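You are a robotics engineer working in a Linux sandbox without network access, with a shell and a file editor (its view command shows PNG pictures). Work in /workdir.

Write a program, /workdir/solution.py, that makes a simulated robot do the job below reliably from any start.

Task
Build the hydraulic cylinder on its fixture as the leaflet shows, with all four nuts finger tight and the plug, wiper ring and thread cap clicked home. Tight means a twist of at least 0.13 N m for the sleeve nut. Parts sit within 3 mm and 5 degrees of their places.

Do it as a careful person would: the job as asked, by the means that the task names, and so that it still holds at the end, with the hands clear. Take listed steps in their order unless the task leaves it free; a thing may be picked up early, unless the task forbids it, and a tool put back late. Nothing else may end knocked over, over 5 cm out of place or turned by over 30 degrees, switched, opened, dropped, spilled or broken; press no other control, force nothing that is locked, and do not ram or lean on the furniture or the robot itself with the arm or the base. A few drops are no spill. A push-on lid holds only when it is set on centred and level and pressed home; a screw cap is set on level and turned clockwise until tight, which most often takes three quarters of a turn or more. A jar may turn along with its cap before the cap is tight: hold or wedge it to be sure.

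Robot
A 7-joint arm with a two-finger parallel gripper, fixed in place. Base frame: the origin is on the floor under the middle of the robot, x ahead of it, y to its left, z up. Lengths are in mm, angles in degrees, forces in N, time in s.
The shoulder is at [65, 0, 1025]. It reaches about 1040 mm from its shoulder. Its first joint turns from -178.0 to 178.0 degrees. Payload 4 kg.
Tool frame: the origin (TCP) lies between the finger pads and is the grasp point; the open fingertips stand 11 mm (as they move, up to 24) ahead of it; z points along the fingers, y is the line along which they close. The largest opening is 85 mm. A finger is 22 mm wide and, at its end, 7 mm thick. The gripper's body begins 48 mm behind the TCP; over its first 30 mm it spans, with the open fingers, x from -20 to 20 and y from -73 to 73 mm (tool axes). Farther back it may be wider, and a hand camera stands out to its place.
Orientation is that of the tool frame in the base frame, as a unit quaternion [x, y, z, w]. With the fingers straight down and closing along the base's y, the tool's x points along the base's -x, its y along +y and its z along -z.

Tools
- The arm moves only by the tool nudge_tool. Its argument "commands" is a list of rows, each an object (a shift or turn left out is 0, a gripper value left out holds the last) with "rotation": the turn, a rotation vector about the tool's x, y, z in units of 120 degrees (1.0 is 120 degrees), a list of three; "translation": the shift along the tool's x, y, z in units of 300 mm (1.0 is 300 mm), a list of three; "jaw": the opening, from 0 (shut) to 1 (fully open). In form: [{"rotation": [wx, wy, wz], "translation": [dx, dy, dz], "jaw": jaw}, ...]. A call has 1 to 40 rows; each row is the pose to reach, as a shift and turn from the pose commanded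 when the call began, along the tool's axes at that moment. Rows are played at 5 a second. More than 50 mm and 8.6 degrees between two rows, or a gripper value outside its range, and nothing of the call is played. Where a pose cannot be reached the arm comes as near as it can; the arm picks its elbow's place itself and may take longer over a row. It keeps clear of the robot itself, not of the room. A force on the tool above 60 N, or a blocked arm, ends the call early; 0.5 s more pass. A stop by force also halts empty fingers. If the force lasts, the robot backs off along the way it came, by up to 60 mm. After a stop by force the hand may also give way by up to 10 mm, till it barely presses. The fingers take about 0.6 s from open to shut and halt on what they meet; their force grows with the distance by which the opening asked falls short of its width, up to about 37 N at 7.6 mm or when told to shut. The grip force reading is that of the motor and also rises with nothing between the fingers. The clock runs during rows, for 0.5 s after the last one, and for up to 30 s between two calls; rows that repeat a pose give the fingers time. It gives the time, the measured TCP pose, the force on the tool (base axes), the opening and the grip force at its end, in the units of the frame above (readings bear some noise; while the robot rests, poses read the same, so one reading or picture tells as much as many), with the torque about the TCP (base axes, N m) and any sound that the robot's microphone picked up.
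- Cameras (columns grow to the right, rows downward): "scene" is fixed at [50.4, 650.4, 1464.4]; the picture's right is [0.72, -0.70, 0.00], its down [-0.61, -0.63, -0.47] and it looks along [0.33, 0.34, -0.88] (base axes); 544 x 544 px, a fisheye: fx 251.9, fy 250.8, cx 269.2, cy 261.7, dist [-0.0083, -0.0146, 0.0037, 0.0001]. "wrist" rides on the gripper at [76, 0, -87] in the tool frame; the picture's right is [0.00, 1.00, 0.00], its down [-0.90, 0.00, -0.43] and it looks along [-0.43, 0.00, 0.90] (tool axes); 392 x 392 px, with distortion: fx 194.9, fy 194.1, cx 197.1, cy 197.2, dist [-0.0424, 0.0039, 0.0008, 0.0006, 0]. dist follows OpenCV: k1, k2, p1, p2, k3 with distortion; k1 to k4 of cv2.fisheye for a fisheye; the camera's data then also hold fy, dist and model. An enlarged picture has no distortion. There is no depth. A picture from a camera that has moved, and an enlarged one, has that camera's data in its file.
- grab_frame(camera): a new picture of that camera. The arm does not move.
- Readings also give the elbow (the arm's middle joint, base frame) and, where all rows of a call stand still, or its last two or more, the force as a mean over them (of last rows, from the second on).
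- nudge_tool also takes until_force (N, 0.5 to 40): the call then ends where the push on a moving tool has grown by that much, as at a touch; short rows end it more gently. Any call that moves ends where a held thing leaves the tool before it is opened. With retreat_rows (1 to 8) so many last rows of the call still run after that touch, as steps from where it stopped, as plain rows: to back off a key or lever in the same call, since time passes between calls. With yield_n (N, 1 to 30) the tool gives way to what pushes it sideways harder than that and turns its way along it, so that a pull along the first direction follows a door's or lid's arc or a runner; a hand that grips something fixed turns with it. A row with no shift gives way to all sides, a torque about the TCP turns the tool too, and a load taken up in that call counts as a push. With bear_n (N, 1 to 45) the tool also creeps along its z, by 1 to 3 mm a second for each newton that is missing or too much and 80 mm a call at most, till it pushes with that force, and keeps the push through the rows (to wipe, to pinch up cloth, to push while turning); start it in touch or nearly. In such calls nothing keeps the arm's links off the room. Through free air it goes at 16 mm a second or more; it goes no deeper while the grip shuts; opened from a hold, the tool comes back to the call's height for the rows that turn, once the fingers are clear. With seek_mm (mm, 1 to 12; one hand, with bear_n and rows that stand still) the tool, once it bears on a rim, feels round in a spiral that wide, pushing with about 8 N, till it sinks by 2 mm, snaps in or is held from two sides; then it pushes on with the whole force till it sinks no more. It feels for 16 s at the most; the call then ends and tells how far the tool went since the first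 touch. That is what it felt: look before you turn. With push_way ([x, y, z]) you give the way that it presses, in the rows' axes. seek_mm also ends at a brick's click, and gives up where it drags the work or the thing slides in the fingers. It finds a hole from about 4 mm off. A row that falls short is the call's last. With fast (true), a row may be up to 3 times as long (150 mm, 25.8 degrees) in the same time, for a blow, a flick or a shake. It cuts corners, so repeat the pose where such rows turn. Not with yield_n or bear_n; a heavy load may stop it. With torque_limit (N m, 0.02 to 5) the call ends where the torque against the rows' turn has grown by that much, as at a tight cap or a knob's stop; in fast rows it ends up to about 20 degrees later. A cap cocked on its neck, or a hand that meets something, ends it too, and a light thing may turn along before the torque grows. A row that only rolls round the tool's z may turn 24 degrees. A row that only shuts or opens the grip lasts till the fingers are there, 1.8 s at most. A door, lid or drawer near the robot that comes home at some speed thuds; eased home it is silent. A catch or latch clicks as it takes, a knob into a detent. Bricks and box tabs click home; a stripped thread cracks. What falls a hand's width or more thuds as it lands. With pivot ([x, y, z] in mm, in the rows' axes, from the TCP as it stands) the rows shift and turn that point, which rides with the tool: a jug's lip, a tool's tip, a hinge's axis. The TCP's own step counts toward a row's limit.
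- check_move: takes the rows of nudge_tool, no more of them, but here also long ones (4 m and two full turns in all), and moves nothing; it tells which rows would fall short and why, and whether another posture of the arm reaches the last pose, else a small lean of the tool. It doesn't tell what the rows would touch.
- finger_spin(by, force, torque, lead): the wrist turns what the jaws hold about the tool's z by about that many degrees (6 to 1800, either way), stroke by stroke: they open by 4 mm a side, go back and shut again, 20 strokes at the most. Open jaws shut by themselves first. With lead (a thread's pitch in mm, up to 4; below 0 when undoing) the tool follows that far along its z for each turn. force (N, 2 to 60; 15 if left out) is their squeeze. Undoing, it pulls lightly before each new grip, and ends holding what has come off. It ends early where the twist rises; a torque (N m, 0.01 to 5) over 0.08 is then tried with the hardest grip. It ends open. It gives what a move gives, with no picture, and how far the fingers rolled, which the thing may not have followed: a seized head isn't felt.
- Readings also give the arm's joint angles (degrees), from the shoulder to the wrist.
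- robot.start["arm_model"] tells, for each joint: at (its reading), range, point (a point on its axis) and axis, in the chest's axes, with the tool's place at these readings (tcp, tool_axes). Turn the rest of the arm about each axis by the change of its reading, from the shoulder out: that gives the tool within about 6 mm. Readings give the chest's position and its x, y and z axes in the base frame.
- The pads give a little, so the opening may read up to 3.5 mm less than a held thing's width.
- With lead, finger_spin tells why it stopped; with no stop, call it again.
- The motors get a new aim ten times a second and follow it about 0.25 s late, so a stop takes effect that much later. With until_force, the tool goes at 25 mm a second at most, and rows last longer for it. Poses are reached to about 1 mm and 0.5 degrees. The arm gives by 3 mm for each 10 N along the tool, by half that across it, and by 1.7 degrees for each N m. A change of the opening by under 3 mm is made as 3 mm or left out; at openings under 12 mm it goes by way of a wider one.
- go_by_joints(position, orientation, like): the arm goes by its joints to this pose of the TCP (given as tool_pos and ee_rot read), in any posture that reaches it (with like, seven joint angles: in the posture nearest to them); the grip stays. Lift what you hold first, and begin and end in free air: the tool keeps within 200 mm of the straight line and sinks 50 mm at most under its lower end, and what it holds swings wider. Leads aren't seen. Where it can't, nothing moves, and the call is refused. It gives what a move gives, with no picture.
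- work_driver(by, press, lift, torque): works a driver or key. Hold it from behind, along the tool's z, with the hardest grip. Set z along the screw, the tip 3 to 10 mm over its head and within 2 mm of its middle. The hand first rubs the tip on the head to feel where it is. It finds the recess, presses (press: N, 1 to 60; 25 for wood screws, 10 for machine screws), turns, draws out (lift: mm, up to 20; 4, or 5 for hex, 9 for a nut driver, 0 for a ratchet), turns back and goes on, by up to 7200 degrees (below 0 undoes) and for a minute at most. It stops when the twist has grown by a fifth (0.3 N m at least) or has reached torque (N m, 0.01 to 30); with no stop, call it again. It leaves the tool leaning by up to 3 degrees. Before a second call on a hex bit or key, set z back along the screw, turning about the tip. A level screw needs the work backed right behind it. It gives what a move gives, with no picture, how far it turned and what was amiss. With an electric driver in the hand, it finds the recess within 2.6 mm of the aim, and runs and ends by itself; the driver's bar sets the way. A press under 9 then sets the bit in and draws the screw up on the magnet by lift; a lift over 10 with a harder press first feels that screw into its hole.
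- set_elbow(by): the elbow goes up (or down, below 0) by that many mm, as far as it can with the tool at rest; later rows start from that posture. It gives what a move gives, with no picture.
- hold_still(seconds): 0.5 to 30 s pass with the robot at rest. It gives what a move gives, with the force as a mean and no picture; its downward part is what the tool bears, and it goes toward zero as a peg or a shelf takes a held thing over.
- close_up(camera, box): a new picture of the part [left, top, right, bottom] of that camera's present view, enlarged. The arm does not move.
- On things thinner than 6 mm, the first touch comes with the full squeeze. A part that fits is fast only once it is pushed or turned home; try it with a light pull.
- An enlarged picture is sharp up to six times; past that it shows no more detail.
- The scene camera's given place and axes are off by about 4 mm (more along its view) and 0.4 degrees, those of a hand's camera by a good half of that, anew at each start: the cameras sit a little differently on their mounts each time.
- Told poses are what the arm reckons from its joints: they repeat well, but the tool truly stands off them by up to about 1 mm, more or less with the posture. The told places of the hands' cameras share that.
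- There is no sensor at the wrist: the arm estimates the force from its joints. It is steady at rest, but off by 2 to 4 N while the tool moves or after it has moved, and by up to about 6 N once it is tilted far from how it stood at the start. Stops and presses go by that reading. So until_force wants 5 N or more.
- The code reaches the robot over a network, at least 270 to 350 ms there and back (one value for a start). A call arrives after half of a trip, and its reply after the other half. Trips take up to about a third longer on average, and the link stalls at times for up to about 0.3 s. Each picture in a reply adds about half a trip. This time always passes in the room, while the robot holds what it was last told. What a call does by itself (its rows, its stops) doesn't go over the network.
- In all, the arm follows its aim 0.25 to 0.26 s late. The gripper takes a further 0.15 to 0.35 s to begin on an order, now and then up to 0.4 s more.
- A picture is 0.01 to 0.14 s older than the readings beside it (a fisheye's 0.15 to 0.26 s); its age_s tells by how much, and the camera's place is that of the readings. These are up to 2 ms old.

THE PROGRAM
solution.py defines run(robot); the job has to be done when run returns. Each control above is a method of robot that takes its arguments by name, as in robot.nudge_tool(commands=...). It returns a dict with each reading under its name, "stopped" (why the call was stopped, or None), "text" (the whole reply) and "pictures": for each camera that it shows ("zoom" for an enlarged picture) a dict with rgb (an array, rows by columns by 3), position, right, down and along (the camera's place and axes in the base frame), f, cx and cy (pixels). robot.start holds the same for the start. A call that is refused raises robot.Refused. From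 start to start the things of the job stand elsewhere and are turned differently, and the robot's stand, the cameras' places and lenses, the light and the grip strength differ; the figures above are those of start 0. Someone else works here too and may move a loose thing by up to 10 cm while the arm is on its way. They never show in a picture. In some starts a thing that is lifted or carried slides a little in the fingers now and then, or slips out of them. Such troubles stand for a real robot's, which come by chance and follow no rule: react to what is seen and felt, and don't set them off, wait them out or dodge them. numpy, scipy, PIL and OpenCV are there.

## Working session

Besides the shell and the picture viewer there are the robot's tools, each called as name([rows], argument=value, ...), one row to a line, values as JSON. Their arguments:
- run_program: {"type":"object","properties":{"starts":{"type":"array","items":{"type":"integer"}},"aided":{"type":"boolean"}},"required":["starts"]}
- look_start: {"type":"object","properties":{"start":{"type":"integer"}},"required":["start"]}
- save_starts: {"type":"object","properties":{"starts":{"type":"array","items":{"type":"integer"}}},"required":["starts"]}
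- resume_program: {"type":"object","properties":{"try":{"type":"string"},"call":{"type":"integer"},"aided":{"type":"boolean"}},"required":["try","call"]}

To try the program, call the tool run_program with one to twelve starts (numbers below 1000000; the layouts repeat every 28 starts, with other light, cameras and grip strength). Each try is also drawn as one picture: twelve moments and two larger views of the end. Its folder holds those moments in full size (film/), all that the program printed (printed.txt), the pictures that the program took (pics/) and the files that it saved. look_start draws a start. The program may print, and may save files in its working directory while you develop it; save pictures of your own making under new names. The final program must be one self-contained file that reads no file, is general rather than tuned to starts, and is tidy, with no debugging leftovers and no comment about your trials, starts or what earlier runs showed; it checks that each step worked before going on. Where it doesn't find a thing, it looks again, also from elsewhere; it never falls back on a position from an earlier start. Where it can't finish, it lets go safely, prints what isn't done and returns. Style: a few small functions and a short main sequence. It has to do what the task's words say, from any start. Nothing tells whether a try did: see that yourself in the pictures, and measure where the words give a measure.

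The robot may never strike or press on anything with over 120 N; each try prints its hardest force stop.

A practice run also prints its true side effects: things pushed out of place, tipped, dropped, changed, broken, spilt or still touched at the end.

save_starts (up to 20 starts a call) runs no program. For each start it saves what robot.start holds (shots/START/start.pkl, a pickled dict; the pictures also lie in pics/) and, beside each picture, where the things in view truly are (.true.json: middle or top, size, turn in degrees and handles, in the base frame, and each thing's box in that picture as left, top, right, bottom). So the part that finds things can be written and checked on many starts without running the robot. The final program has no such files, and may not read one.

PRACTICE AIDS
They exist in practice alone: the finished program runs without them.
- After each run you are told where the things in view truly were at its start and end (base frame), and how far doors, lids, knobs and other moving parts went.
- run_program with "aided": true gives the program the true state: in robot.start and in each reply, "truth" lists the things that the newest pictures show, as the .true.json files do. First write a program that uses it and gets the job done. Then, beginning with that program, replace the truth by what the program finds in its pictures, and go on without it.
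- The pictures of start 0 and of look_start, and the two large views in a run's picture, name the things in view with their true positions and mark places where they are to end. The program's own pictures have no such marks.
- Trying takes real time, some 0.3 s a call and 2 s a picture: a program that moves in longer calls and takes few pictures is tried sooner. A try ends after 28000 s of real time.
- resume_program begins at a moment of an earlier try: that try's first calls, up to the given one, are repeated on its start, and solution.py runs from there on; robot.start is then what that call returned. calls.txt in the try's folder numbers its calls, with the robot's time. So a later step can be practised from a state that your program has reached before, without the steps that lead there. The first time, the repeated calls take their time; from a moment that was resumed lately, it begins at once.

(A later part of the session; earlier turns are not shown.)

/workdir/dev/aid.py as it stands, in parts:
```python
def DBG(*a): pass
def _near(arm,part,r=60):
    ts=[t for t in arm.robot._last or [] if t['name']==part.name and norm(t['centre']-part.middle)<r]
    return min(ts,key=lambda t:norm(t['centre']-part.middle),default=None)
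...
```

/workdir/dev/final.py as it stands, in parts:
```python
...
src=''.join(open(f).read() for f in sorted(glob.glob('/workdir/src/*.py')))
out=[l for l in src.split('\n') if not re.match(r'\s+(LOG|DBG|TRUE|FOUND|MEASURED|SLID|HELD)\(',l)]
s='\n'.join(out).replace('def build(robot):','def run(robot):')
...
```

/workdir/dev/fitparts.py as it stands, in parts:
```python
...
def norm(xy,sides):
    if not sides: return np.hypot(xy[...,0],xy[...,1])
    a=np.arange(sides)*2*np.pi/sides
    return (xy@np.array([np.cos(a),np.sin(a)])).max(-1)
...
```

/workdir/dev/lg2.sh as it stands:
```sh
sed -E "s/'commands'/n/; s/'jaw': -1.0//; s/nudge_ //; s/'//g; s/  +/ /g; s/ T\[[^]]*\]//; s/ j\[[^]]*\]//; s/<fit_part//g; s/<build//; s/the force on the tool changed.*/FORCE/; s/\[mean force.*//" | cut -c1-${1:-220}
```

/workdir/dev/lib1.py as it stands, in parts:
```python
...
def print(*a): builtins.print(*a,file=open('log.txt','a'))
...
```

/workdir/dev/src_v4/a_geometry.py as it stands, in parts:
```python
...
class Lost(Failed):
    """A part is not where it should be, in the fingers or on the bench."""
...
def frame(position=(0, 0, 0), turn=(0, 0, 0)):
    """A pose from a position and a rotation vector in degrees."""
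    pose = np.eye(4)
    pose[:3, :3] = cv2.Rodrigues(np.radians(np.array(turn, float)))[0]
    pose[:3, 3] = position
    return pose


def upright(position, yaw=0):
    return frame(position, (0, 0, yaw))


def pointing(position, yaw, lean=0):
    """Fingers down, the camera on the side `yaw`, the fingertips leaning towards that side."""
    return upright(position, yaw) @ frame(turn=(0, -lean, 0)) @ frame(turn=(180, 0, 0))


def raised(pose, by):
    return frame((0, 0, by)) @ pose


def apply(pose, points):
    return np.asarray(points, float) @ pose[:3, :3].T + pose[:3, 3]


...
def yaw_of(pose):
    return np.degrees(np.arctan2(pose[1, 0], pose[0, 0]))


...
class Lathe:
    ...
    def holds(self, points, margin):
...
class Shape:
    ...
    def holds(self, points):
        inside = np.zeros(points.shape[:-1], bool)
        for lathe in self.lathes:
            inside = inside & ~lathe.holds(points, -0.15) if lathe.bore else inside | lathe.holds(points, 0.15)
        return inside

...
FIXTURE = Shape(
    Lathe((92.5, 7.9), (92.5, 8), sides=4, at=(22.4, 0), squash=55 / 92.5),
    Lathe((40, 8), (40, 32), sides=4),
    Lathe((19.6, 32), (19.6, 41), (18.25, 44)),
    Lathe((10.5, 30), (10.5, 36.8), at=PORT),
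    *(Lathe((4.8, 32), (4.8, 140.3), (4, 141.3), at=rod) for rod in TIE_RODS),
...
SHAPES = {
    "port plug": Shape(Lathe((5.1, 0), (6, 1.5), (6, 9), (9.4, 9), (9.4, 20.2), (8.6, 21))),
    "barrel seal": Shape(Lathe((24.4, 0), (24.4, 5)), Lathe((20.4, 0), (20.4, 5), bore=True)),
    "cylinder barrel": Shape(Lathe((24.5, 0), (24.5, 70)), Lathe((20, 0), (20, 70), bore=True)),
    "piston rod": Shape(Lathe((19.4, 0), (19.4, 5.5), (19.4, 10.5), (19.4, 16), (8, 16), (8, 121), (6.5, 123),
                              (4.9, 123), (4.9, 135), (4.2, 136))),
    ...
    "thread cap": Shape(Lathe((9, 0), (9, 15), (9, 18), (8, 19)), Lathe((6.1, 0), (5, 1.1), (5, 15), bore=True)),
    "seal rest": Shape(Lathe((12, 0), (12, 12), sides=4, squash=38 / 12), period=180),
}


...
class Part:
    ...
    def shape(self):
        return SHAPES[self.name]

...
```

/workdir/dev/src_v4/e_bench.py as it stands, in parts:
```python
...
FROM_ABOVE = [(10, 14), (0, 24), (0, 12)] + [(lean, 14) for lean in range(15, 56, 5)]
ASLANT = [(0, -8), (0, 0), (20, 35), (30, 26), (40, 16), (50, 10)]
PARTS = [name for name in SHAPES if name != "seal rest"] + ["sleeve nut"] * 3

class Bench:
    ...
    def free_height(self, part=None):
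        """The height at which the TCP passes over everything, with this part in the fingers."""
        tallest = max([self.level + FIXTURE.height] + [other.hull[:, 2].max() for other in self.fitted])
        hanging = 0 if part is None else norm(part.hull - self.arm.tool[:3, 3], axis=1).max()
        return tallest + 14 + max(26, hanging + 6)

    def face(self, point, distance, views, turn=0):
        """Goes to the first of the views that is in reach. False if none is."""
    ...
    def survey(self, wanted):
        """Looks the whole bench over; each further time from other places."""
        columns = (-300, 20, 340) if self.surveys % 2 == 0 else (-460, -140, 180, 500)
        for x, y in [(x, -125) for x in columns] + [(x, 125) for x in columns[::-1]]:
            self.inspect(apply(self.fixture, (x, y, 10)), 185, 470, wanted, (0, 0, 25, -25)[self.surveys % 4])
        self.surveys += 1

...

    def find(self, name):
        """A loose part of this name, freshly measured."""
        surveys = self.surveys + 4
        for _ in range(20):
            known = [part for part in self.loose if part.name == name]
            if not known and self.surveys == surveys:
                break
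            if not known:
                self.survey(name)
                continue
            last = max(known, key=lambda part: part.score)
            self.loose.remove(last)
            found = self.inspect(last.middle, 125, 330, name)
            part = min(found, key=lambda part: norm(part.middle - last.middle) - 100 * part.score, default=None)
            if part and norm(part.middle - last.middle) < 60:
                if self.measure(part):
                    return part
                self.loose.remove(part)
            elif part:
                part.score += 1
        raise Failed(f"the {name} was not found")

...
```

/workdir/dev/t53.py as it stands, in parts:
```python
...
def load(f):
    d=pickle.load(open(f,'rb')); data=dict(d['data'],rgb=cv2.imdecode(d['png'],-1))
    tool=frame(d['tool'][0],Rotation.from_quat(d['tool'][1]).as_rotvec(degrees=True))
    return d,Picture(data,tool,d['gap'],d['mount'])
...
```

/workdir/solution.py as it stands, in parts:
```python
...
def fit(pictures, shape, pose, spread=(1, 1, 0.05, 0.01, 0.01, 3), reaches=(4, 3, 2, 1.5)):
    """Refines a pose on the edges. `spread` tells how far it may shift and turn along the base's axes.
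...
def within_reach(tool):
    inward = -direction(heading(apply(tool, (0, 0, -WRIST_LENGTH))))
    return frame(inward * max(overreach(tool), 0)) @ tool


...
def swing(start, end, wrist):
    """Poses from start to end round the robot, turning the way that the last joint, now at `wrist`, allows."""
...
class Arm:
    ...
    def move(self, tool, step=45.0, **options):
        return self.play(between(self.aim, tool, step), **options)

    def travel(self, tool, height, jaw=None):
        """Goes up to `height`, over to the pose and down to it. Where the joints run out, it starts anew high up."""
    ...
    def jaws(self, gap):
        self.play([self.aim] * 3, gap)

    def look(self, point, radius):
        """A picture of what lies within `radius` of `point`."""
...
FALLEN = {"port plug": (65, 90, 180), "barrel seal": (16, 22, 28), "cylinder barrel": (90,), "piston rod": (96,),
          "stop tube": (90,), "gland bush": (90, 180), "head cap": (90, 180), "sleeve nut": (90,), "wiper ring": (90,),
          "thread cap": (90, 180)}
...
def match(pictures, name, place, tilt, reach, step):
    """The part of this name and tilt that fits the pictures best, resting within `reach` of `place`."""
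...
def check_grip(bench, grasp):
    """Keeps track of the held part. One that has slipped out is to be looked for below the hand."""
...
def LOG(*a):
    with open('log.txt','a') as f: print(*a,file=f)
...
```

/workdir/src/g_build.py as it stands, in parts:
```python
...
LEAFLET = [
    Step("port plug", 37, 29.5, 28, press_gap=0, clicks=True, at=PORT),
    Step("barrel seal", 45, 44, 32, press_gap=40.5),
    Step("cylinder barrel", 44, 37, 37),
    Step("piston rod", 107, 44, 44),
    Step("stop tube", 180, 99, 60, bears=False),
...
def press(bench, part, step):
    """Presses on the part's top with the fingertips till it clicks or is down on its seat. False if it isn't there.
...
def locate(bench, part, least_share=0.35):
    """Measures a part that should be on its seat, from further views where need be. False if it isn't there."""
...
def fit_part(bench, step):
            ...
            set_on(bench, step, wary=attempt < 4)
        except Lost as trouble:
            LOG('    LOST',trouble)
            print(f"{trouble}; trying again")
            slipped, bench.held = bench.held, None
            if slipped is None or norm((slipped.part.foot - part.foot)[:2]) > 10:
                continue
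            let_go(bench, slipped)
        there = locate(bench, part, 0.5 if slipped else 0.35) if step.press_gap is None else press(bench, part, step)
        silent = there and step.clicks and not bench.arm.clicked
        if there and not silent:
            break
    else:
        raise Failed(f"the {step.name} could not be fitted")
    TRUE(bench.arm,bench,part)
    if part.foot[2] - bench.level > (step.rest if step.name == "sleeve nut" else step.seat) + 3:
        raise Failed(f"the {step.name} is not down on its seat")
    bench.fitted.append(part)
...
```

run_program(starts=[233,21,25,22], aided=true)

```text
start 233: the program ran to its end; ended at 1674 s after 525 calls; force stops 0; side effects: cy rest tipped; picture: runs/052_start233/film.png
truly, at the start (base frame, mm): barrel seal middle [186.0, 560.0, 754.0], turned -67.0 degrees; cylinder barrel middle [61.0, 562.0, 775.0], turned -77.0 degrees; piston rod middle [317.0, 329.0, 808.0], turned 114.0 degrees; stop tube middle [408.0, 542.0, 751.0], turned 80.0 degrees; gland bush middle [297.0, 684.0, 749.0], turned -1.0 degrees; head cap middle [531.0, 143.0, 754.0], turned -39.0 degrees; sleeve nut middle [275.0, 374.0, 750.0], turned 116.0 degrees; sleeve nut middle [361.0, 194.0, 750.0], turned -104.0 degrees; sleeve nut middle [223.0, 357.0, 750.0], turned -89.0 degrees; sleeve nut middle [429.0, 259.0, 750.0], turned -102.0 degrees; wiper ring middle [580.0, 419.0, 745.0], turned -94.0 degrees; port plug middle [580.0, 273.0, 750.0], turned -51.0 degrees; thread cap middle [507.0, 346.0, 749.0], turned 0.0 degrees
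truly, at the end (base frame, mm): barrel seal middle [354.0, 439.0, 774.0], turned -97.0 degrees; cylinder barrel middle [353.0, 438.0, 812.0], turned -121.0 degrees; piston rod middle [354.0, 439.0, 852.0], turned 115.0 degrees; head cap middle [354.0, 439.0, 870.0], turned -45.0 degrees; sleeve nut middle [353.0, 396.0, 882.0], turned -65.0 degrees; sleeve nut middle [311.0, 439.0, 882.0], turned 151.0 degrees; sleeve nut middle [353.0, 481.0, 882.0], turned 63.0 degrees; sleeve nut middle [396.0, 439.0, 882.0], turned 71.0 degrees; wiper ring middle [354.0, 439.0, 889.0], turned -58.0 degrees; thread cap middle [354.0, 439.0, 916.0], turned 0.0 degrees; seal rest middle [186.0, 562.0, 746.0], turned -68.0 degrees
first 1 mm 1 deg; moved 63 mm -46 deg; back 1 mm 0 deg; test lost the seal rest slipped out
back 2 mm 0 deg; moved 29 mm 50 deg; the seal rest slipped out; trying again
the seal rest slipped out; trying again
back 2 mm 0 deg; The cylinder is built.

start 21: the program ran to its end; ended at 1802 s after 578 calls; force stops 0; side effects: none; picture: runs/052_start21/film.png
truly, at the start (base frame, mm): barrel seal middle [474.0, 597.0, 754.0], turned -80.0 degrees; cylinder barrel middle [389.0, 493.0, 775.0], turned 68.0 degrees; piston rod middle [644.0, 434.0, 808.0], turned 88.0 degrees; stop tube middle [359.0, 314.0, 751.0], turned -148.0 degrees; gland bush middle [436.0, 737.0, 749.0], turned 32.0 degrees; head cap middle [418.0, 151.0, 754.0], turned -20.0 degrees; sleeve nut middle [325.0, 387.0, 750.0], turned 126.0 degrees; sleeve nut middle [469.0, 525.0, 750.0], turned -20.0 degrees; sleeve nut middle [611.0, 371.0, 750.0], turned 23.0 degrees; wiper ring middle [369.0, 2.0, 745.0], turned -166.0 degrees; port plug middle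 [580.0, 261.0, 750.0], turned 28.0 degrees; thread cap middle [601.0, 220.0, 749.0], turned 94.0 degrees
truly, at the end (base frame, mm): barrel seal middle [510.0, 410.0, 774.0], turned 172.0 degrees; cylinder barrel middle [510.0, 410.0, 812.0], turned 8.0 degrees; head cap middle [511.0, 410.0, 870.0], turned -90.0 degrees; sleeve nut middle [540.0, 440.0, 882.0], turned -45.0 degrees; sleeve nut middle [540.0, 380.0, 882.0], turned 27.0 degrees; sleeve nut middle [480.0, 440.0, 882.0], turned 156.0 degrees; sleeve nut middle [480.0, 380.0, 882.0], turned -114.0 degrees; wiper ring middle [511.0, 410.0, 889.0], turned -169.0 degrees; thread cap middle [510.0, 410.0, 916.0], turned 65.0 degrees; seal rest middle [464.0, 586.0, 746.0], turned -81.0 degrees
the fingers did not close on the gland bush; trying again
first 2 mm -2 deg; moved 40 mm 90 deg; back 14 mm 0 deg; moved 93 mm -73 deg; back 13 mm 0 deg; moved 62 mm 64 deg; back 15 mm 0 deg; The cylinder is built.

start 25: the program ran to its end; ended at 1852 s after 617 calls; force stops 0; side effects: none; picture: runs/052_start25/film.png
truly, at the start (base frame, mm): barrel seal middle [428.0, 488.0, 754.0], turned -100.0 degrees; cylinder barrel middle [332.0, 720.0, 775.0], turned 8.0 degrees; piston rod middle [513.0, 555.0, 808.0], turned -131.0 degrees; stop tube middle [590.0, 384.0, 751.0], turned -7.0 degrees; gland bush middle [613.0, 547.0, 749.0], turned -161.0 degrees; head cap middle [547.0, 173.0, 754.0], turned -169.0 degrees; sleeve nut middle [680.0, 158.0, 750.0], turned -15.0 degrees; sleeve nut middle [416.0, 30.0, 750.0], turned -66.0 degrees; sleeve nut middle [363.0, 344.0, 750.0], turned 145.0 degrees; sleeve nut middle [435.0, 148.0, 750.0], turned 12.0 degrees; wiper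 ring middle [367.0, -15.0, 745.0], turned -40.0 degrees; port plug middle [638.0, 281.0, 750.0], turned 55.0 degrees; thread cap middle [307.0, 315.0, 749.0], turned -154.0 degrees
truly, at the end (base frame, mm): barrel seal middle [460.0, 360.0, 774.0], turned -130.0 degrees; cylinder barrel middle [460.0, 360.0, 812.0], turned -57.0 degrees; piston rod middle [460.0, 360.0, 852.0], turned -176.0 degrees; head cap middle [461.0, 360.0, 870.0], turned 180.0 degrees; sleeve nut middle [430.0, 330.0, 882.0], turned -171.0 degrees; sleeve nut middle [430.0, 390.0, 882.0], turned 162.0 degrees; sleeve nut middle [490.0, 390.0, 882.0], turned -45.0 degrees; sleeve nut middle [490.0, 330.0, 882.0], turned 146.0 degrees; wiper ring middle [461.0, 360.0, 889.0], turned -45.0 degrees; thread cap middle [460.0, 360.0, 916.0], turned 160.0 degrees; seal rest middle [428.0, 488.0, 746.0], turned 80.0 degrees
the fingers did not close on the gland bush; trying again
first 1 mm 0 deg; moved 64 mm -67 deg; back 1 mm 1 deg; moved 58 mm -36 deg; back 2 mm 0 deg; moved 40 mm 36 deg; back 1 mm 0 deg; The cylinder is built.

start 22: the program ran to its end; ended at 367 s after 172 calls; force stops 0; side effects: none; picture: runs/052_start22/film.png
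truly, at the start (base frame, mm): barrel seal middle [262.0, 460.0, 754.0], turned -22.0 degrees; cylinder barrel middle [440.0, 568.0, 775.0], turned -36.0 degrees; piston rod middle [606.0, 513.0, 808.0], turned -8.0 degrees; stop tube middle [370.0, 419.0, 751.0], turned -90.0 degrees; gland bush middle [363.0, 711.0, 749.0], turned 10.0 degrees; head cap middle [865.0, 196.0, 754.0], turned -28.0 degrees; sleeve nut middle [651.0, 402.0, 750.0], turned -39.0 degrees; sleeve nut middle [479.0, 334.0, 750.0], turned 112.0 degrees; wiper ring middle [662.0, 297.0, 745.0], turned -84.0 degrees; port plug middle [488.0, 287.0, 750.0], turned -160.0 degrees; thread cap middle [594.0, 327.0, 749.0], turned -38.0 degrees; seal rest middle [262.0, 460.0, 746.0], turned -22.0 degrees
truly, at the end (base frame, mm): barrel seal middle [523.0, 404.0, 775.0], turned -96.0 degrees; cylinder barrel middle [493.0, 441.0, 809.0], turned -51.0 degrees; piston rod middle [606.0, 513.0, 808.0], turned -8.0 degrees; stop tube middle [370.0, 419.0, 751.0], turned -90.0 degrees; gland bush middle [363.0, 711.0, 749.0], turned 10.0 degrees; head cap middle [865.0, 196.0, 754.0], turned -28.0 degrees; sleeve nut middle [651.0, 402.0, 750.0], turned -39.0 degrees; sleeve nut middle [479.0, 334.0, 750.0], turned 112.0 degrees; wiper ring middle [662.0, 297.0, 745.0], turned -84.0 degrees; port plug middle [553.0, 380.0, 779.0], turned -174.0 degrees; thread cap middle [594.0, 327.0, 749.0], turned -38.0 degrees; cylinder leaflet middle [734.0, 627.0, 873.0], turned -46.0 degrees
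the barrel seal slipped out; trying again
Stopped: the cylinder barrel was not found. Not done: cylinder barrel, piston rod, stop tube, gland bush, head cap, sleeve nut, sleeve nut, sleeve nut, sleeve nut, wiper ring, thread cap, tidying up.
```

```bash
cd /workdir && cp dev/final_v4.py solution.py; grep -n "^    \|FAILED" runs/052_start22/log.txt | sed -n '10,50p' | cut -c1-150; grep -B5 -A7 "LOST the barrel seal" runs/052_start22/log.txt | sh dev/lg2.sh 200
```

```text
80:    measured barrel seal [(0, 0.28), (0, 0.81), (16, 0.5), (22, 0.45), (28, 0.46)] true (0, [-0.4, 0.0, 0.3]) at [-180.0, -150.0, 15.0]
81:    plan barrel seal 0 turn 52 lean 0 0 w 7.6 0 False 0 r 502 3.0
84:    sight barrel seal [0.6, -0.3, 0.0] 0.74
90:    LOST the barrel seal slipped out
99:    pressed barrel seal 13.1 -0.4 False 
102:    TRUE barrel seal [44.0, -4.7, 31.7] tilt 8
108:    measured cylinder barrel [(0, 0.88), (90, 0.25)] true (0, [1.0, -0.1, -0.2]) at [-130.0, 53.0, 35.0]
109:    plan cylinder barrel 0 turn 5 lean 0 0 w 48.6 0 False 0 r 684 12.0
112:    sight cylinder barrel [-0.2, 0.1, -0.0] 0.74
119:    refit cylinder barrel [0.09, 0.06, 0.01] 0.73
121:    HELD cylinder barrel [-0.1, 0.0, -1.1] tilt 0 0 slid 0.4 0.74
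124:    lowered cylinder barrel [0.1, 0.3, 37.1]
128:    locate cylinder barrel [-0.3, 0.6, 0.4] 0.22
131:    locate cylinder barrel [-0.9, 0.2, 0.1] 0.21
134:    locate cylinder barrel [-0.9, 0.0, -0.0] 0.19
161:    FALSE cylinder barrel 90 0.37
193:    FALSE cylinder barrel 90 0.33
200:FAILED the cylinder barrel was not found
71 146.3 take<fetch<set_on {n: 8, until_force: 12, d: [-0.6, 0.4, 55.0], } p[243.4, 449.2, 776.7] yaw118.2 z[ 0.1 -0.2] F[3.1, 0.8, -0.4] g16.5/0.1 
72 148.1 jaws<take<fetch<set_on {n: 3, d: [-0.0, 0.0, 0.0], jaw: 0.0} p[243.4, 449.3, 777.0] yaw118.2 z[ 0.1 -0.1] F[3.0, 0.7, -0.3] g7.3/42.8 
73 close_up look<look_at<take<fetch<set_on {camera: wrist, box: [165, 169, 285, 289]}
74 150.7 take<fetch<set_on {n: 6, d: [-0.1, 0.0, -60.0], } p[244.0, 449.8, 837.5] yaw118.2 z[ 0.1 -0.1] F[1.6, 1.6, -1.4] g7.3/43.0 
75 154.7 travel<carry<hold_over<set_on {n: 18, d: [-108.8, 210.2, 9.4], } p[481.2, 453.0, 940.6] yaw45.0 z[-0.2 0.2] F[-1.0, 1.0, -2.5] g0.0/31.2 stopped in row 16: the held thing left the tool; the c
 LOST the barrel seal slipped out
76 156.4 jaws<let_go {n: 3, d: [0.0, 0.0, 0.0], jaw: 12.6} p[481.1, 452.9, 940.1] yaw45.0 z[-0.3 0.1] F[-1.0, 0.4, -2.7] g12.7/0.1 
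77 158.4 let_go {n: 6, d: [-0.0, 0.0, -60.0], } p[481.4, 453.1, 1000.4] yaw45.0 z[-0.3 0.1] F[1.8, 1.1, -2.4] g12.7/0.0 
78 160.6 travel<press {n: 6, d: [-0.2, 20.8, 171.1], jaw: 40.5} p[495.1, 438.5, 829.3] yaw45.1 z[-0.4 0.1] F[0.3, 0.7, -0.7] g40.8/0.1 
79 161.6 move<shift<push_down<press {n: 1, d: [0.0, 0.0, 12.0], } p[495.5, 438.6, 817.9] yaw45.1 z[-0.3 0.1] F[0.1, -1.0, -0.9] g40.8/0.0 
80 165.6 move<shift<push_down<press {n: 18, until_force: 6, d: [0.0, 0.1, 26.0], } p[495.1, 438.5, 799.3] yaw45.0 z[-0. 0.1] F[0.3, 1.1, -0.6] g40.8/0.1 stopped in row 16: FORCE
81 166.8 push_down<press {n: 2, d: [-0.0, 0.0, 3.0], } p[495.3, 438.6, 799.3] yaw45.0 z[0.1 0. ] F[-1.0, -0.1, 3.4] g41.3/0.7 
82 168.0 push_down<press {n: 2, d: [-0.0, -0.0, 3.0], } p[495.7, 438.3, 799.1] yaw44.9 z[ 0.3 -0. ] F[-1.9, -1.7, 7.7] g41.3/1.5 
```

```bash
cd /workdir && python3 - <<'EOF'
p='src/a_geometry.py'; s=open(p).read()
s=s.replace('''sides=4, squash=38 / 12), period=180),
}''','''sides=4, squash=38 / 12), period=180),
    "fixture": FIXTURE,
}''')
open(p,'w').write(s)

p='src/e_bench.py'; s=open(p).read()
s=s.replace('''PARTS = [name for name in SHAPES if name != "seal rest"] + ["sleeve nut"] * 3''','''PARTS = list(FALLEN) + ["sleeve nut"] * 3''')
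s=s.replace('''    def find(self, name):''','''    def perches(self):
        """Places on the fixture and right beside it where a dropped part may come to rest."""
        top = 132.5 if any(part.name == "head cap" for part in self.fitted) else 32
        for x, y in product(range(-90, 121, 30), range(-60, 61, 30)):
            if max(abs(x), abs(y)) < 40:
                heights = [top]
            else:
                heights = [8] if abs(y) < 40 and -70 < x < 115 else [0, 8]
            yield from apply(self.fixture, [(x, y, height) for height in heights])

    def find_perched(self, name):
        """Looks from all sides for a part that has dropped on the fixture. None if there is none."""
        middle, pictures = apply(self.fixture, (20, 0, 50)), []
        solids = self.fitted + [Part("fixture", self.fixture)]
        for views, turn in ((FROM_ABOVE, 0), (ASLANT, -120), (ASLANT, 0), (ASLANT, 120)):
            if self.face(middle, 300, views, turn):
                pictures.append(self.arm.look(middle, 120))
                pictures[-1].others = solids
        best = None
        for place, tilt in product(self.perches(), (0, *FALLEN[name])):
            guess = match(pictures, name, place, tilt, 23, 1.5)
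            part = Part(name, *fit(pictures, guess.shape, guess.pose, (1, 1, 1, 3, 3, 3)))
            free = not any(solid.shape.holds(apply(inv(solid.pose), [part.middle])) for solid in solids)
            DBG(place,tilt,part,free)
            if free and part.score > (best.score if best else 0.5):
                best = part
        PERCHED(self,name,best)
        return best

    def find(self, name):''')
s=s.replace('''            if not known:
                self.survey(name)
                continue
''','''            if not known:
                if self.surveys + 4 > surveys and (part := self.find_perched(name)):
                    self.loose.append(part)
                    return part
                self.survey(name)
                continue
''')
open(p,'w').write(s)

p='src/g_build.py'; s=open(p).read()
s=s.replace('''        there = locate(bench, part, 0.5 if slipped else 0.35) if step.press_gap is None else press(bench, part, step)
''','''        there = step.press_gap is None or press(bench, part, step)
        if there and (step.press_gap is None or slipped and not bench.arm.clicked):
            there = locate(bench, part, 0.5 if slipped else 0.35)
''')
open(p,'w').write(s)
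EOF
sed -i 's/MEASURED|SLID/MEASURED|PERCHED|SLID/' dev/final.py
cat >> dev/aid.py <<'EOF'
def PERCHED(bench,name,best):
    t=best and _near(bench.arm,best)
    LOG('    perched',name,best and (apply(inv(bench.fixture),best.middle).round().tolist(),round(best.tilt),round(best.score,2)),'true',t and (t['tilt'],(best.middle-t['centre']).round(1).tolist()))
EOF
cat > dev/e28.py <<'EOF'
# drops parts on the last stretch of the carry
_hold_over=hold_over; _dropped=set(); _rng=None
def _views(bench):
    middle=apply(bench.fixture,(20,0,50)); seen=[]
    for views,turn in ((FROM_ABOVE,0),(ASLANT,-120),(ASLANT,0),(ASLANT,120)):
        if bench.face(middle,300,views,turn): bench.arm.look(middle,120); seen+=bench.arm.robot._last or []
    return seen
def hold_over(bench,grasp,step):
    global _rng
    arm=bench.arm; i=next(k for k,s in enumerate(LEAFLET) if s is step)
    if _rng is None: _rng=np.random.default_rng(int(abs(arm.mount[0,3])*1e6))
    if i in DROP_STEPS and i not in _dropped:
        _dropped.add(i)
        turn=yaw_of(pointing((0,0,0),90)@grasp.held)
        tool=bench.fixture@upright((*step.at,step.entry+18),turn)@inv(grasp.held); h=bench.free_height(grasp.part)
        up,over=(within_reach(raised(p,max(h-p[2,3],0))) for p in (arm.aim,tool))
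        arm.move(up); path=swing(up,over,arm.reply['joint angles'][6]); d=_rng.uniform(15,65)
        way=(path[-3][:3,3] if len(path)>2 else up[:3,3])-over[:3,3]; way[2]=0
        arm.travel(frame(way/norm(way)*d)@over,h); check_grip(bench,grasp)
        arm.jaws(grasp.width+8); arm.jaws(0); tool=arm.tool.copy()
        ts=[t for t in _views(bench) if t['name']==step.name and not any(norm(t['centre']-f.middle)<6 for f in bench.fitted)]
        where=ts and (apply(inv(bench.fixture),(t:=min(ts,key=lambda t:(t['tilt']==0 and t['centre'][2]<bench.level+13,norm((t['centre']-tool[:3,3])[:2]))))['centre']).round().astype(int).tolist(),t['tilt'])
        LOG('    DROPPED',step.name,round(d),where); print('D',step.name,where,end=' ')
        bench.loose.append(Part(step.name,upright((*tool[:2,3],bench.level)),2))
        raise Lost('x')
    return _hold_over(bench,grasp,step)
EOF
echo "DROP_STEPS=(0,1); del LEAFLET[2:]" > dev/cfg.py
sh dev/mk.sh dev/aid.py dev/e28.py dev/cfg.py dev/main.py && python3 -m py_compile solution.py && echo ok
```

```text
ok
```

run_program(starts=[0,6,13,17,24,27], aided=true)

```text
start 0: the program ran to its end; ended at 455 s after 227 calls; force stops 0; side effects: none; picture: runs/053_start0/film.png
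truly, at the start (base frame, mm): barrel seal middle [330.0, 515.0, 754.0], turned -65.0 degrees; cylinder barrel middle [332.0, 683.0, 775.0], turned 36.0 degrees; piston rod middle [197.0, 617.0, 808.0], turned 124.0 degrees; stop tube middle [255.0, 545.0, 751.0], turned 169.0 degrees; gland bush middle [372.0, 759.0, 749.0], turned 56.0 degrees; head cap middle [598.0, 245.0, 754.0], turned -108.0 degrees; sleeve nut middle [448.0, 356.0, 750.0], turned 174.0 degrees; sleeve nut middle [507.0, 283.0, 750.0], turned 103.0 degrees; sleeve nut middle [718.0, 238.0, 750.0], turned -11.0 degrees; sleeve nut middle [346.0, 320.0, 750.0], turned 151.0 degrees; wiper ring middle [415.0, 508.0, 745.0], turned -113.0 degrees; port plug middle [736.0, 301.0, 750.0], turned 11.0 degrees; thread cap middle [461.0, 203.0, 749.0], turned 43.0 degrees; seal rest middle [330.0, 515.0, 746.0], turned -65.0 degrees
truly, at the end (base frame, mm): barrel seal middle [495.0, 439.0, 775.0], turned -165.0 degrees; cylinder barrel middle [332.0, 683.0, 775.0], turned 36.0 degrees; piston rod middle [197.0, 617.0, 808.0], turned 124.0 degrees; stop tube middle [255.0, 545.0, 751.0], turned 169.0 degrees; gland bush middle [372.0, 759.0, 749.0], turned 56.0 degrees; head cap middle [598.0, 245.0, 754.0], turned -108.0 degrees; sleeve nut middle [448.0, 356.0, 750.0], turned 174.0 degrees; sleeve nut middle [507.0, 283.0, 750.0], turned 103.0 degrees; sleeve nut middle [718.0, 238.0, 750.0], turned -11.0 degrees; sleeve nut middle [346.0, 320.0, 750.0], turned 151.0 degrees; wiper ring middle [415.0, 508.0, 745.0], turned -113.0 degrees; port plug middle [553.0, 381.0, 779.0], turned 30.0 degrees; thread cap middle [461.0, 203.0, 749.0], turned 43.0 degrees; seal rest middle [330.0, 516.0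, 746.0], turned -66.0 degrees
D port plug ([134, -70, 12], 180) x; trying again
the barrel seal slipped out; trying again
The cylinder is built.

start 6: the program ran to its end; ended at 1603 s after 505 calls; force stops 0; side effects: none; picture: runs/053_start6/film.png
truly, at the start (base frame, mm): barrel seal middle [214.0, 470.0, 754.0], turned -39.0 degrees; cylinder barrel middle [253.0, 386.0, 775.0], turned -65.0 degrees; piston rod middle [71.0, 594.0, 808.0], turned -39.0 degrees; stop tube middle [164.0, 397.0, 751.0], turned 47.0 degrees; gland bush middle [170.0, 629.0, 749.0], turned 9.0 degrees; head cap middle [291.0, 572.0, 754.0], turned -35.0 degrees; sleeve nut middle [272.0, 306.0, 750.0], turned -47.0 degrees; sleeve nut middle [537.0, 174.0, 750.0], turned 54.0 degrees; sleeve nut middle [459.0, 218.0, 750.0], turned -149.0 degrees; sleeve nut middle [650.0, 391.0, 750.0], turned 104.0 degrees; wiper ring middle [362.0, 206.0, 745.0], turned -86.0 degrees; port plug middle [513.0, 471.0, 750.0], turned -24.0 degrees; thread cap middle [492.0, 242.0, 749.0], turned -169.0 degrees
truly, at the end (base frame, mm): barrel seal middle [390.0, 402.0, 781.0], turned -26.0 degrees; cylinder barrel middle [253.0, 386.0, 775.0], turned -65.0 degrees; piston rod middle [71.0, 594.0, 808.0], turned -39.0 degrees; stop tube middle [164.0, 397.0, 751.0], turned 47.0 degrees; gland bush middle [170.0, 629.0, 749.0], turned 9.0 degrees; head cap middle [291.0, 572.0, 754.0], turned -35.0 degrees; sleeve nut middle [272.0, 306.0, 750.0], turned -47.0 degrees; sleeve nut middle [537.0, 174.0, 750.0], turned 54.0 degrees; sleeve nut middle [459.0, 218.0, 750.0], turned -149.0 degrees; wiper ring middle [362.0, 206.0, 745.0], turned -86.0 degrees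; port plug middle [447.0, 345.0, 779.0], turned 69.0 degrees; thread cap middle [492.0, 242.0, 749.0], turned -169.0 degrees; seal rest middle [214.0, 470.0, 746.0], turned -39.0 degrees; cylinder leaflet middle [683.0, 557.0, 873.0], turned -49.0 degrees
D port plug ([26, 156, 11], 180) x; trying again
D barrel seal ([12, 3, 43], 160) x; trying again
the fingers did not close on the barrel seal; trying again
the fingers did not close on the barrel seal; trying again
the fingers did not close on the barrel seal; trying again
the fingers did not close on the barrel seal; trying again
the fingers did not close on the barrel seal; trying again
the fingers did not close on the barrel seal; trying again
the fingers did not close on the barrel seal; trying again
the fingers did not close on the barrel seal; trying again
the fingers did not close on the barrel seal; trying again
Stopped: the barrel seal could not be fitted. Not done: barrel seal, tidying up.

start 13: the program ran to its end; ended at 766 s after 268 calls; force stops 0; side effects: none; picture: runs/053_start13/film.png
truly, at the start (base frame, mm): barrel seal middle [199.0, 487.0, 754.0], turned -43.0 degrees; cylinder barrel middle [363.0, 779.0, 775.0], turned -81.0 degrees; piston rod middle [288.0, 401.0, 808.0], turned -140.0 degrees; stop tube middle [233.0, 628.0, 751.0], turned 179.0 degrees; gland bush middle [454.0, 591.0, 749.0], turned 40.0 degrees; head cap middle [515.0, 247.0, 754.0], turned 72.0 degrees; sleeve nut middle [560.0, 348.0, 750.0], turned -58.0 degrees; sleeve nut middle [401.0, 205.0, 750.0], turned 83.0 degrees; sleeve nut middle [608.0, 357.0, 750.0], turned 138.0 degrees; port plug middle [658.0, 300.0, 750.0], turned -50.0 degrees; thread cap middle [652.0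, 167.0, 749.0], turned -91.0 degrees; seal rest middle [199.0, 487.0, 746.0], turned -43.0 degrees
truly, at the end (base frame, mm): barrel seal middle [377.0, 433.0, 768.0], turned 58.0 degrees; cylinder barrel middle [363.0, 779.0, 775.0], turned -81.0 degrees; piston rod middle [288.0, 401.0, 808.0], turned -140.0 degrees; stop tube middle [233.0, 628.0, 751.0], turned 179.0 degrees; gland bush middle [454.0, 591.0, 749.0], turned 40.0 degrees; head cap middle [515.0, 247.0, 754.0], turned 72.0 degrees; sleeve nut middle [560.0, 348.0, 750.0], turned -58.0 degrees; sleeve nut middle [401.0, 205.0, 750.0], turned 83.0 degrees; sleeve nut middle [609.0, 118.0, 750.0], turned 34.0 degrees; sleeve nut middle [608.0, 357.0, 750.0], turned 138.0 degrees; wiper ring middle [592.0, 182.0, 745.0], turned 21.0 degrees; port plug middle [482.0, 381.0, 779.0], turned 59.0 degrees; thread cap middle [652.0, 167.0, 749.0], turned -91.0 degrees; cylinder leaflet middle [719.0, 590.0, 873.0], turned -39.0 degrees
D port plug ([131, 33, 10], 65) x; trying again
the fingers did not close on the port plug; trying again
the fingers did not close on the port plug; trying again
D barrel seal ([-29, -37, 29], 42) x; trying again
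Stopped: the barrel seal was not found. Not done: barrel seal, tidying up.

start 17: the program ran to its end; ended at 432 s after 200 calls; force stops 0; side effects: none; picture: runs/053_start17/film.png
truly, at the start (base frame, mm): barrel seal middle [159.0, 496.0, 754.0], turned -39.0 degrees; cylinder barrel middle [-3.0, 594.0, 775.0], turned 19.0 degrees; piston rod middle [350.0, 566.0, 808.0], turned 97.0 degrees; stop tube middle [53.0, 692.0, 751.0], turned -75.0 degrees; gland bush middle [222.0, 688.0, 749.0], turned 15.0 degrees; head cap middle [583.0, 386.0, 754.0], turned -59.0 degrees; sleeve nut middle [549.0, 202.0, 750.0], turned -86.0 degrees; sleeve nut middle [285.0, 266.0, 750.0], turned -172.0 degrees; sleeve nut middle [420.0, 207.0, 750.0], turned 136.0 degrees; sleeve nut middle [575.0, 151.0, 750.0], turned -15.0 degrees; wiper ring middle [681.0, 335.0, 745.0], turned 173.0 degrees; port plug middle [471.0, 241.0, 750.0], turned -93.0 degrees; thread cap middle [299.0, 324.0, 749.0], turned 62.0 degrees; seal rest middle [159.0, 496.0, 746.0], turned -39.0 degrees
truly, at the end (base frame, mm): barrel seal middle [354.0, 439.0, 775.0], turned -131.0 degrees; cylinder barrel middle [-3.0, 594.0, 775.0], turned 19.0 degrees; piston rod middle [350.0, 566.0, 808.0], turned 97.0 degrees; stop tube middle [53.0, 692.0, 751.0], turned -75.0 degrees; gland bush middle [222.0, 688.0, 749.0], turned 15.0 degrees; head cap middle [583.0, 386.0, 754.0], turned -59.0 degrees; sleeve nut middle [549.0, 202.0, 750.0], turned -86.0 degrees; sleeve nut middle [421.0, 206.0, 750.0], turned 133.0 degrees; sleeve nut middle [575.0, 151.0, 750.0], turned -15.0 degrees; wiper ring middle [681.0, 335.0, 745.0], turned 173.0 degrees; port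 plug middle [411.0, 381.0, 779.0], turned -83.0 degrees; thread cap middle [299.0, 324.0, 749.0], turned 62.0 degrees; seal rest middle [159.0, 496.0, 746.0], turned -39.0 degrees
D port plug ([201, -97, 9], 90) x; trying again
D barrel seal ([165, -74, 2], 180) x; trying again
The cylinder is built.

start 24: the program ran to its end; ended at 530 s after 248 calls; force stops 0; side effects: none; picture: runs/053_start24/film.png
truly, at the start (base frame, mm): barrel seal middle [427.0, 464.0, 754.0], turned -109.0 degrees; cylinder barrel middle [542.0, 467.0, 775.0], turned -132.0 degrees; piston rod middle [533.0, 576.0, 808.0], turned 146.0 degrees; stop tube middle [331.0, 301.0, 751.0], turned -2.0 degrees; gland bush middle [712.0, 423.0, 749.0], turned 108.0 degrees; head cap middle [373.0, 212.0, 754.0], turned -164.0 degrees; sleeve nut middle [713.0, 20.0, 750.0], turned 80.0 degrees; sleeve nut middle [400.0, 2.0, 750.0], turned -45.0 degrees; sleeve nut middle [498.0, 131.0, 750.0], turned 114.0 degrees; sleeve nut middle [615.0, 236.0, 750.0], turned -68.0 degrees; wiper ring middle [482.0, 68.0, 745.0], turned -31.0 degrees; port plug middle [544.0, -14.0, 750.0], turned -72.0 degrees; thread cap middle [456.0, -15.0, 749.0], turned -8.0 degrees
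truly, at the end (base frame, mm): barrel seal middle [558.0, 371.0, 750.0], turned 32.0 degrees; cylinder barrel middle [542.0, 467.0, 775.0], turned -132.0 degrees; piston rod middle [533.0, 576.0, 808.0], turned 146.0 degrees; stop tube middle [331.0, 301.0, 751.0], turned -2.0 degrees; gland bush middle [712.0, 423.0, 749.0], turned 108.0 degrees; head cap middle [373.0, 212.0, 754.0], turned -164.0 degrees; sleeve nut middle [713.0, 20.0, 750.0], turned 80.0 degrees; sleeve nut middle [400.0, 2.0, 750.0], turned -45.0 degrees; sleeve nut middle [498.0, 131.0, 750.0], turned 114.0 degrees; sleeve nut middle [615.0, 236.0, 750.0], turned -68.0 degrees; wiper ring middle [482.0, 68.0, 745.0], turned -31.0 degrees; port plug middle [510.0, 228.0, 779.0], turned -33.0 degrees; thread cap middle [456.0, -15.0, 749.0], turned -8.0 degrees; seal rest middle [427.0, 464.0, 746.0], turned -109.0 degrees
D port plug ([227, 16, 10], 90) x; trying again
D barrel seal ([-81, 51, 11], 21) x; trying again
the barrel seal slipped out; trying again
the fingers did not close on the barrel seal; trying again
the fingers did not close on the barrel seal; trying again
the barrel seal slipped out; trying again
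the barrel seal slipped out; trying again
the barrel seal slipped out; trying again
the barrel seal slipped out; trying again
the fingers did not close on the barrel seal; trying again
the fingers did not close on the barrel seal; trying again
Stopped: the barrel seal could not be fitted. Not done: barrel seal, tidying up.

start 27: the program ran to its end; ended at 997 s after 353 calls; force stops 0; side effects: none; picture: runs/053_start27/film.png
truly, at the start (base frame, mm): barrel seal middle [588.0, 441.0, 754.0], turned -58.0 degrees; cylinder barrel middle [724.0, 367.0, 775.0], turned -126.0 degrees; piston rod middle [527.0, 547.0, 808.0], turned 73.0 degrees; stop tube middle [639.0, 371.0, 751.0], turned 120.0 degrees; gland bush middle [624.0, 530.0, 749.0], turned -174.0 degrees; head cap middle [644.0, -45.0, 754.0], turned -7.0 degrees; sleeve nut middle [498.0, 169.0, 750.0], turned 115.0 degrees; sleeve nut middle [727.0, -153.0, 750.0], turned -18.0 degrees; sleeve nut middle [585.0, 43.0, 750.0], turned 120.0 degrees; sleeve nut middle [718.0, 166.0, 750.0], turned 175.0 degrees; wiper ring middle [781.0, -101.0, 745.0], turned 20.0 degrees; port plug middle [561.0, 1.0, 750.0], turned 33.0 degrees; thread cap middle [494.0, 52.0, 749.0], turned 111.0 degrees
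truly, at the end (base frame, mm): barrel seal middle [610.0, 210.0, 775.0], turned -47.0 degrees; cylinder barrel middle [724.0, 367.0, 775.0], turned -126.0 degrees; piston rod middle [527.0, 547.0, 808.0], turned 73.0 degrees; stop tube middle [639.0, 371.0, 751.0], turned 120.0 degrees; gland bush middle [624.0, 530.0, 749.0], turned -174.0 degrees; head cap middle [644.0, -45.0, 754.0], turned -7.0 degrees; sleeve nut middle [498.0, 169.0, 750.0], turned 115.0 degrees; sleeve nut middle [727.0, -153.0, 750.0], turned -18.0 degrees; sleeve nut middle [585.0, 43.0, 750.0], turned 120.0 degrees; sleeve nut middle [718.0, 166.0, 750.0], turned 175.0 degrees; wiper ring middle [781.0, -101.0, 745.0], turned 20.0 degrees; port plug middle [610.0, 128.0, 779.0], turned -2.0 degrees; thread cap middle [494.0, 52.0, 749.0], turned 111.0 degrees; seal rest middle [588.0, 441.0, 746.0], turned -58.0 degrees
the fingers did not close on the port plug; trying again
D port plug ([358, -59, 11], 90) x; trying again
D barrel seal ([-17, 0, 43], 161) x; trying again
the fingers did not close on the barrel seal; trying again
the fingers did not close on the barrel seal; trying again
the fingers did not close on the barrel seal; trying again
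The cylinder is built.
```

```bash
cd /workdir && cp dev/final_v4.py solution.py; for s in 6 13 24 27; do echo == $s; sed -n '/DROPPED barrel seal/,$p' runs/053_start$s/log.txt | grep -E "^    (DROPPED|perched|measured|plan|sight|LOST)|jaws<take.*'jaw': 0.0" | sed -E "s/.*jaws<take.* g([0-9.]+)\/.*/gap \1/; s/barrel seal //; s/  +//; s/the fingers did not close.*/noclose/" | head -16 | tr '\n' ';' | cut -c1-1100; echo; done
```

```text
== 6
DROPPED 17 ([12, 3, 43], 160);LOST x;perched ([12.0, 2.0, 44.0], 23, np.float64(0.72)) true (160, [-0.5, -0.1, 0.5]);plan 23 turn 4 lean 8 0 w 7.6 0 False 0 r 521 -11.4;sight [0.4, 0.4, -0.0] 0.57;gap 0.0;LOST noclose;perched ([10.0, -0.0, 44.0], 24, np.float64(0.66)) true (160, [-0.7, -0.8, 0.7]);plan 24 turn 15 lean 0 0 w 7.6 0 False 0 r 518 -13.1;sight [-0.8, -0.3, 0.0] 0.35;gap 0.0;LOST noclose;perched None true None;perched ([9.0, -0.0, 44.0], 23, np.float64(0.66)) true (160, [-0.7, -0.7, 0.5]);plan 23 turn -6 lean 8 0 w 7.6 0 False 0 r 518 -3.4;sight [0.8, 1.2, -0.0] 0.4;

== 13
DROPPED 30 ([-29, -37, 29], 42);LOST x;perched None true None;perched None true None;perched None true None;

== 24
DROPPED 49 ([-81, 51, 11], 21);LOST x;measured [(0, 0.45), (0, 0.33), (16, 0.56), (22, 0.71), (28, 0.52)] true (21, [1.2, -1.1, 0.3]) at [-79.0, 52.0, 11.0];plan 22 turn -5 lean 16 0 w 7.6 0 False 0 r 636 -0.1;sight [-0.5, 0.4, -0.0] 0.76;gap 4.0;LOST the slipped out;measured [(0, 0.49), (0, 0.34), (16, 0.59), (22, 0.62), (28, 0.45)] true (17, [1.4, -0.2, 1.3]) at [-68.0, 44.0, 11.0];plan 22 turn 18 lean 16 0 w 7.6 0 False 0 r 623 -1.6;sight [-0.6, 0.0, -0.0] 0.65;gap 0.0;LOST noclose;measured [(0, 0.49), (0, 0.31), (16, 0.51), (22, 0.53), (28, 0.44)] true (18, [1.4, -1.1, 1.3]) at [-67.0, 43.0, 11.0];plan 22 turn 15 lean 16 0 w 7.6 0 False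 0 r 622 -1.7;sight [-0.6, -0.1, -0.0] 0.66;gap 0.0;

== 27
DROPPED 26 ([-17, 0, 43], 161);LOST x;perched ([-18.0, -0.0, 44.0], 24, np.float64(0.6)) true (161, [-0.8, 0.5, 1.6]);plan 24 turn -22 lean 8 0 w 7.6 0 False 0 r 594 -3.4;sight [-0.3, -0.4, 0.0] 0.32;gap 0.0;LOST noclose;perched ([-17.0, -1.0, 44.0], 25, np.float64(0.54)) true (161, [-1.1, 0.8, 0.7]);plan 25 turn -26 lean 8 0 w 7.6 0 False 0 r 594 -2.9;sight [-0.2, -0.5, 0.0] 0.36;gap 0.0;LOST noclose;perched ([-17.0, -1.0, 44.0], 25, np.float64(0.58)) true (161, [-1.2, 0.7, 0.7]);plan 25 turn -10 lean 8 0 w 7.6 0 False 0 r 594 -6.0;sight [-0.1, -0.5, 0.0] 0.29;gap 0.0;
```

```bash
cd /workdir && cat > dev/t54.py <<'EOF'
import glob,pickle,sys,cv2,numpy as np
from PIL import Image
rows=[]
for s in sys.argv[2:]:
    ims=[]
    for f in sorted(glob.glob(f'/workdir/runs/{sys.argv[1]}_start{s}/p*.pk')):
        d=pickle.load(open(f,'rb'))
        if '_views' in d['who']: ims.append(cv2.resize(cv2.imdecode(d['png'],-1),(280,280),interpolation=cv2.INTER_AREA))
    rows.append(np.hstack(ims[-4:]))
Image.fromarray(np.vstack(rows)).save('/workdir/dev/m53.png')
EOF
python3 dev/t54.py 053 6 13 24
```

```text
(no output)
```

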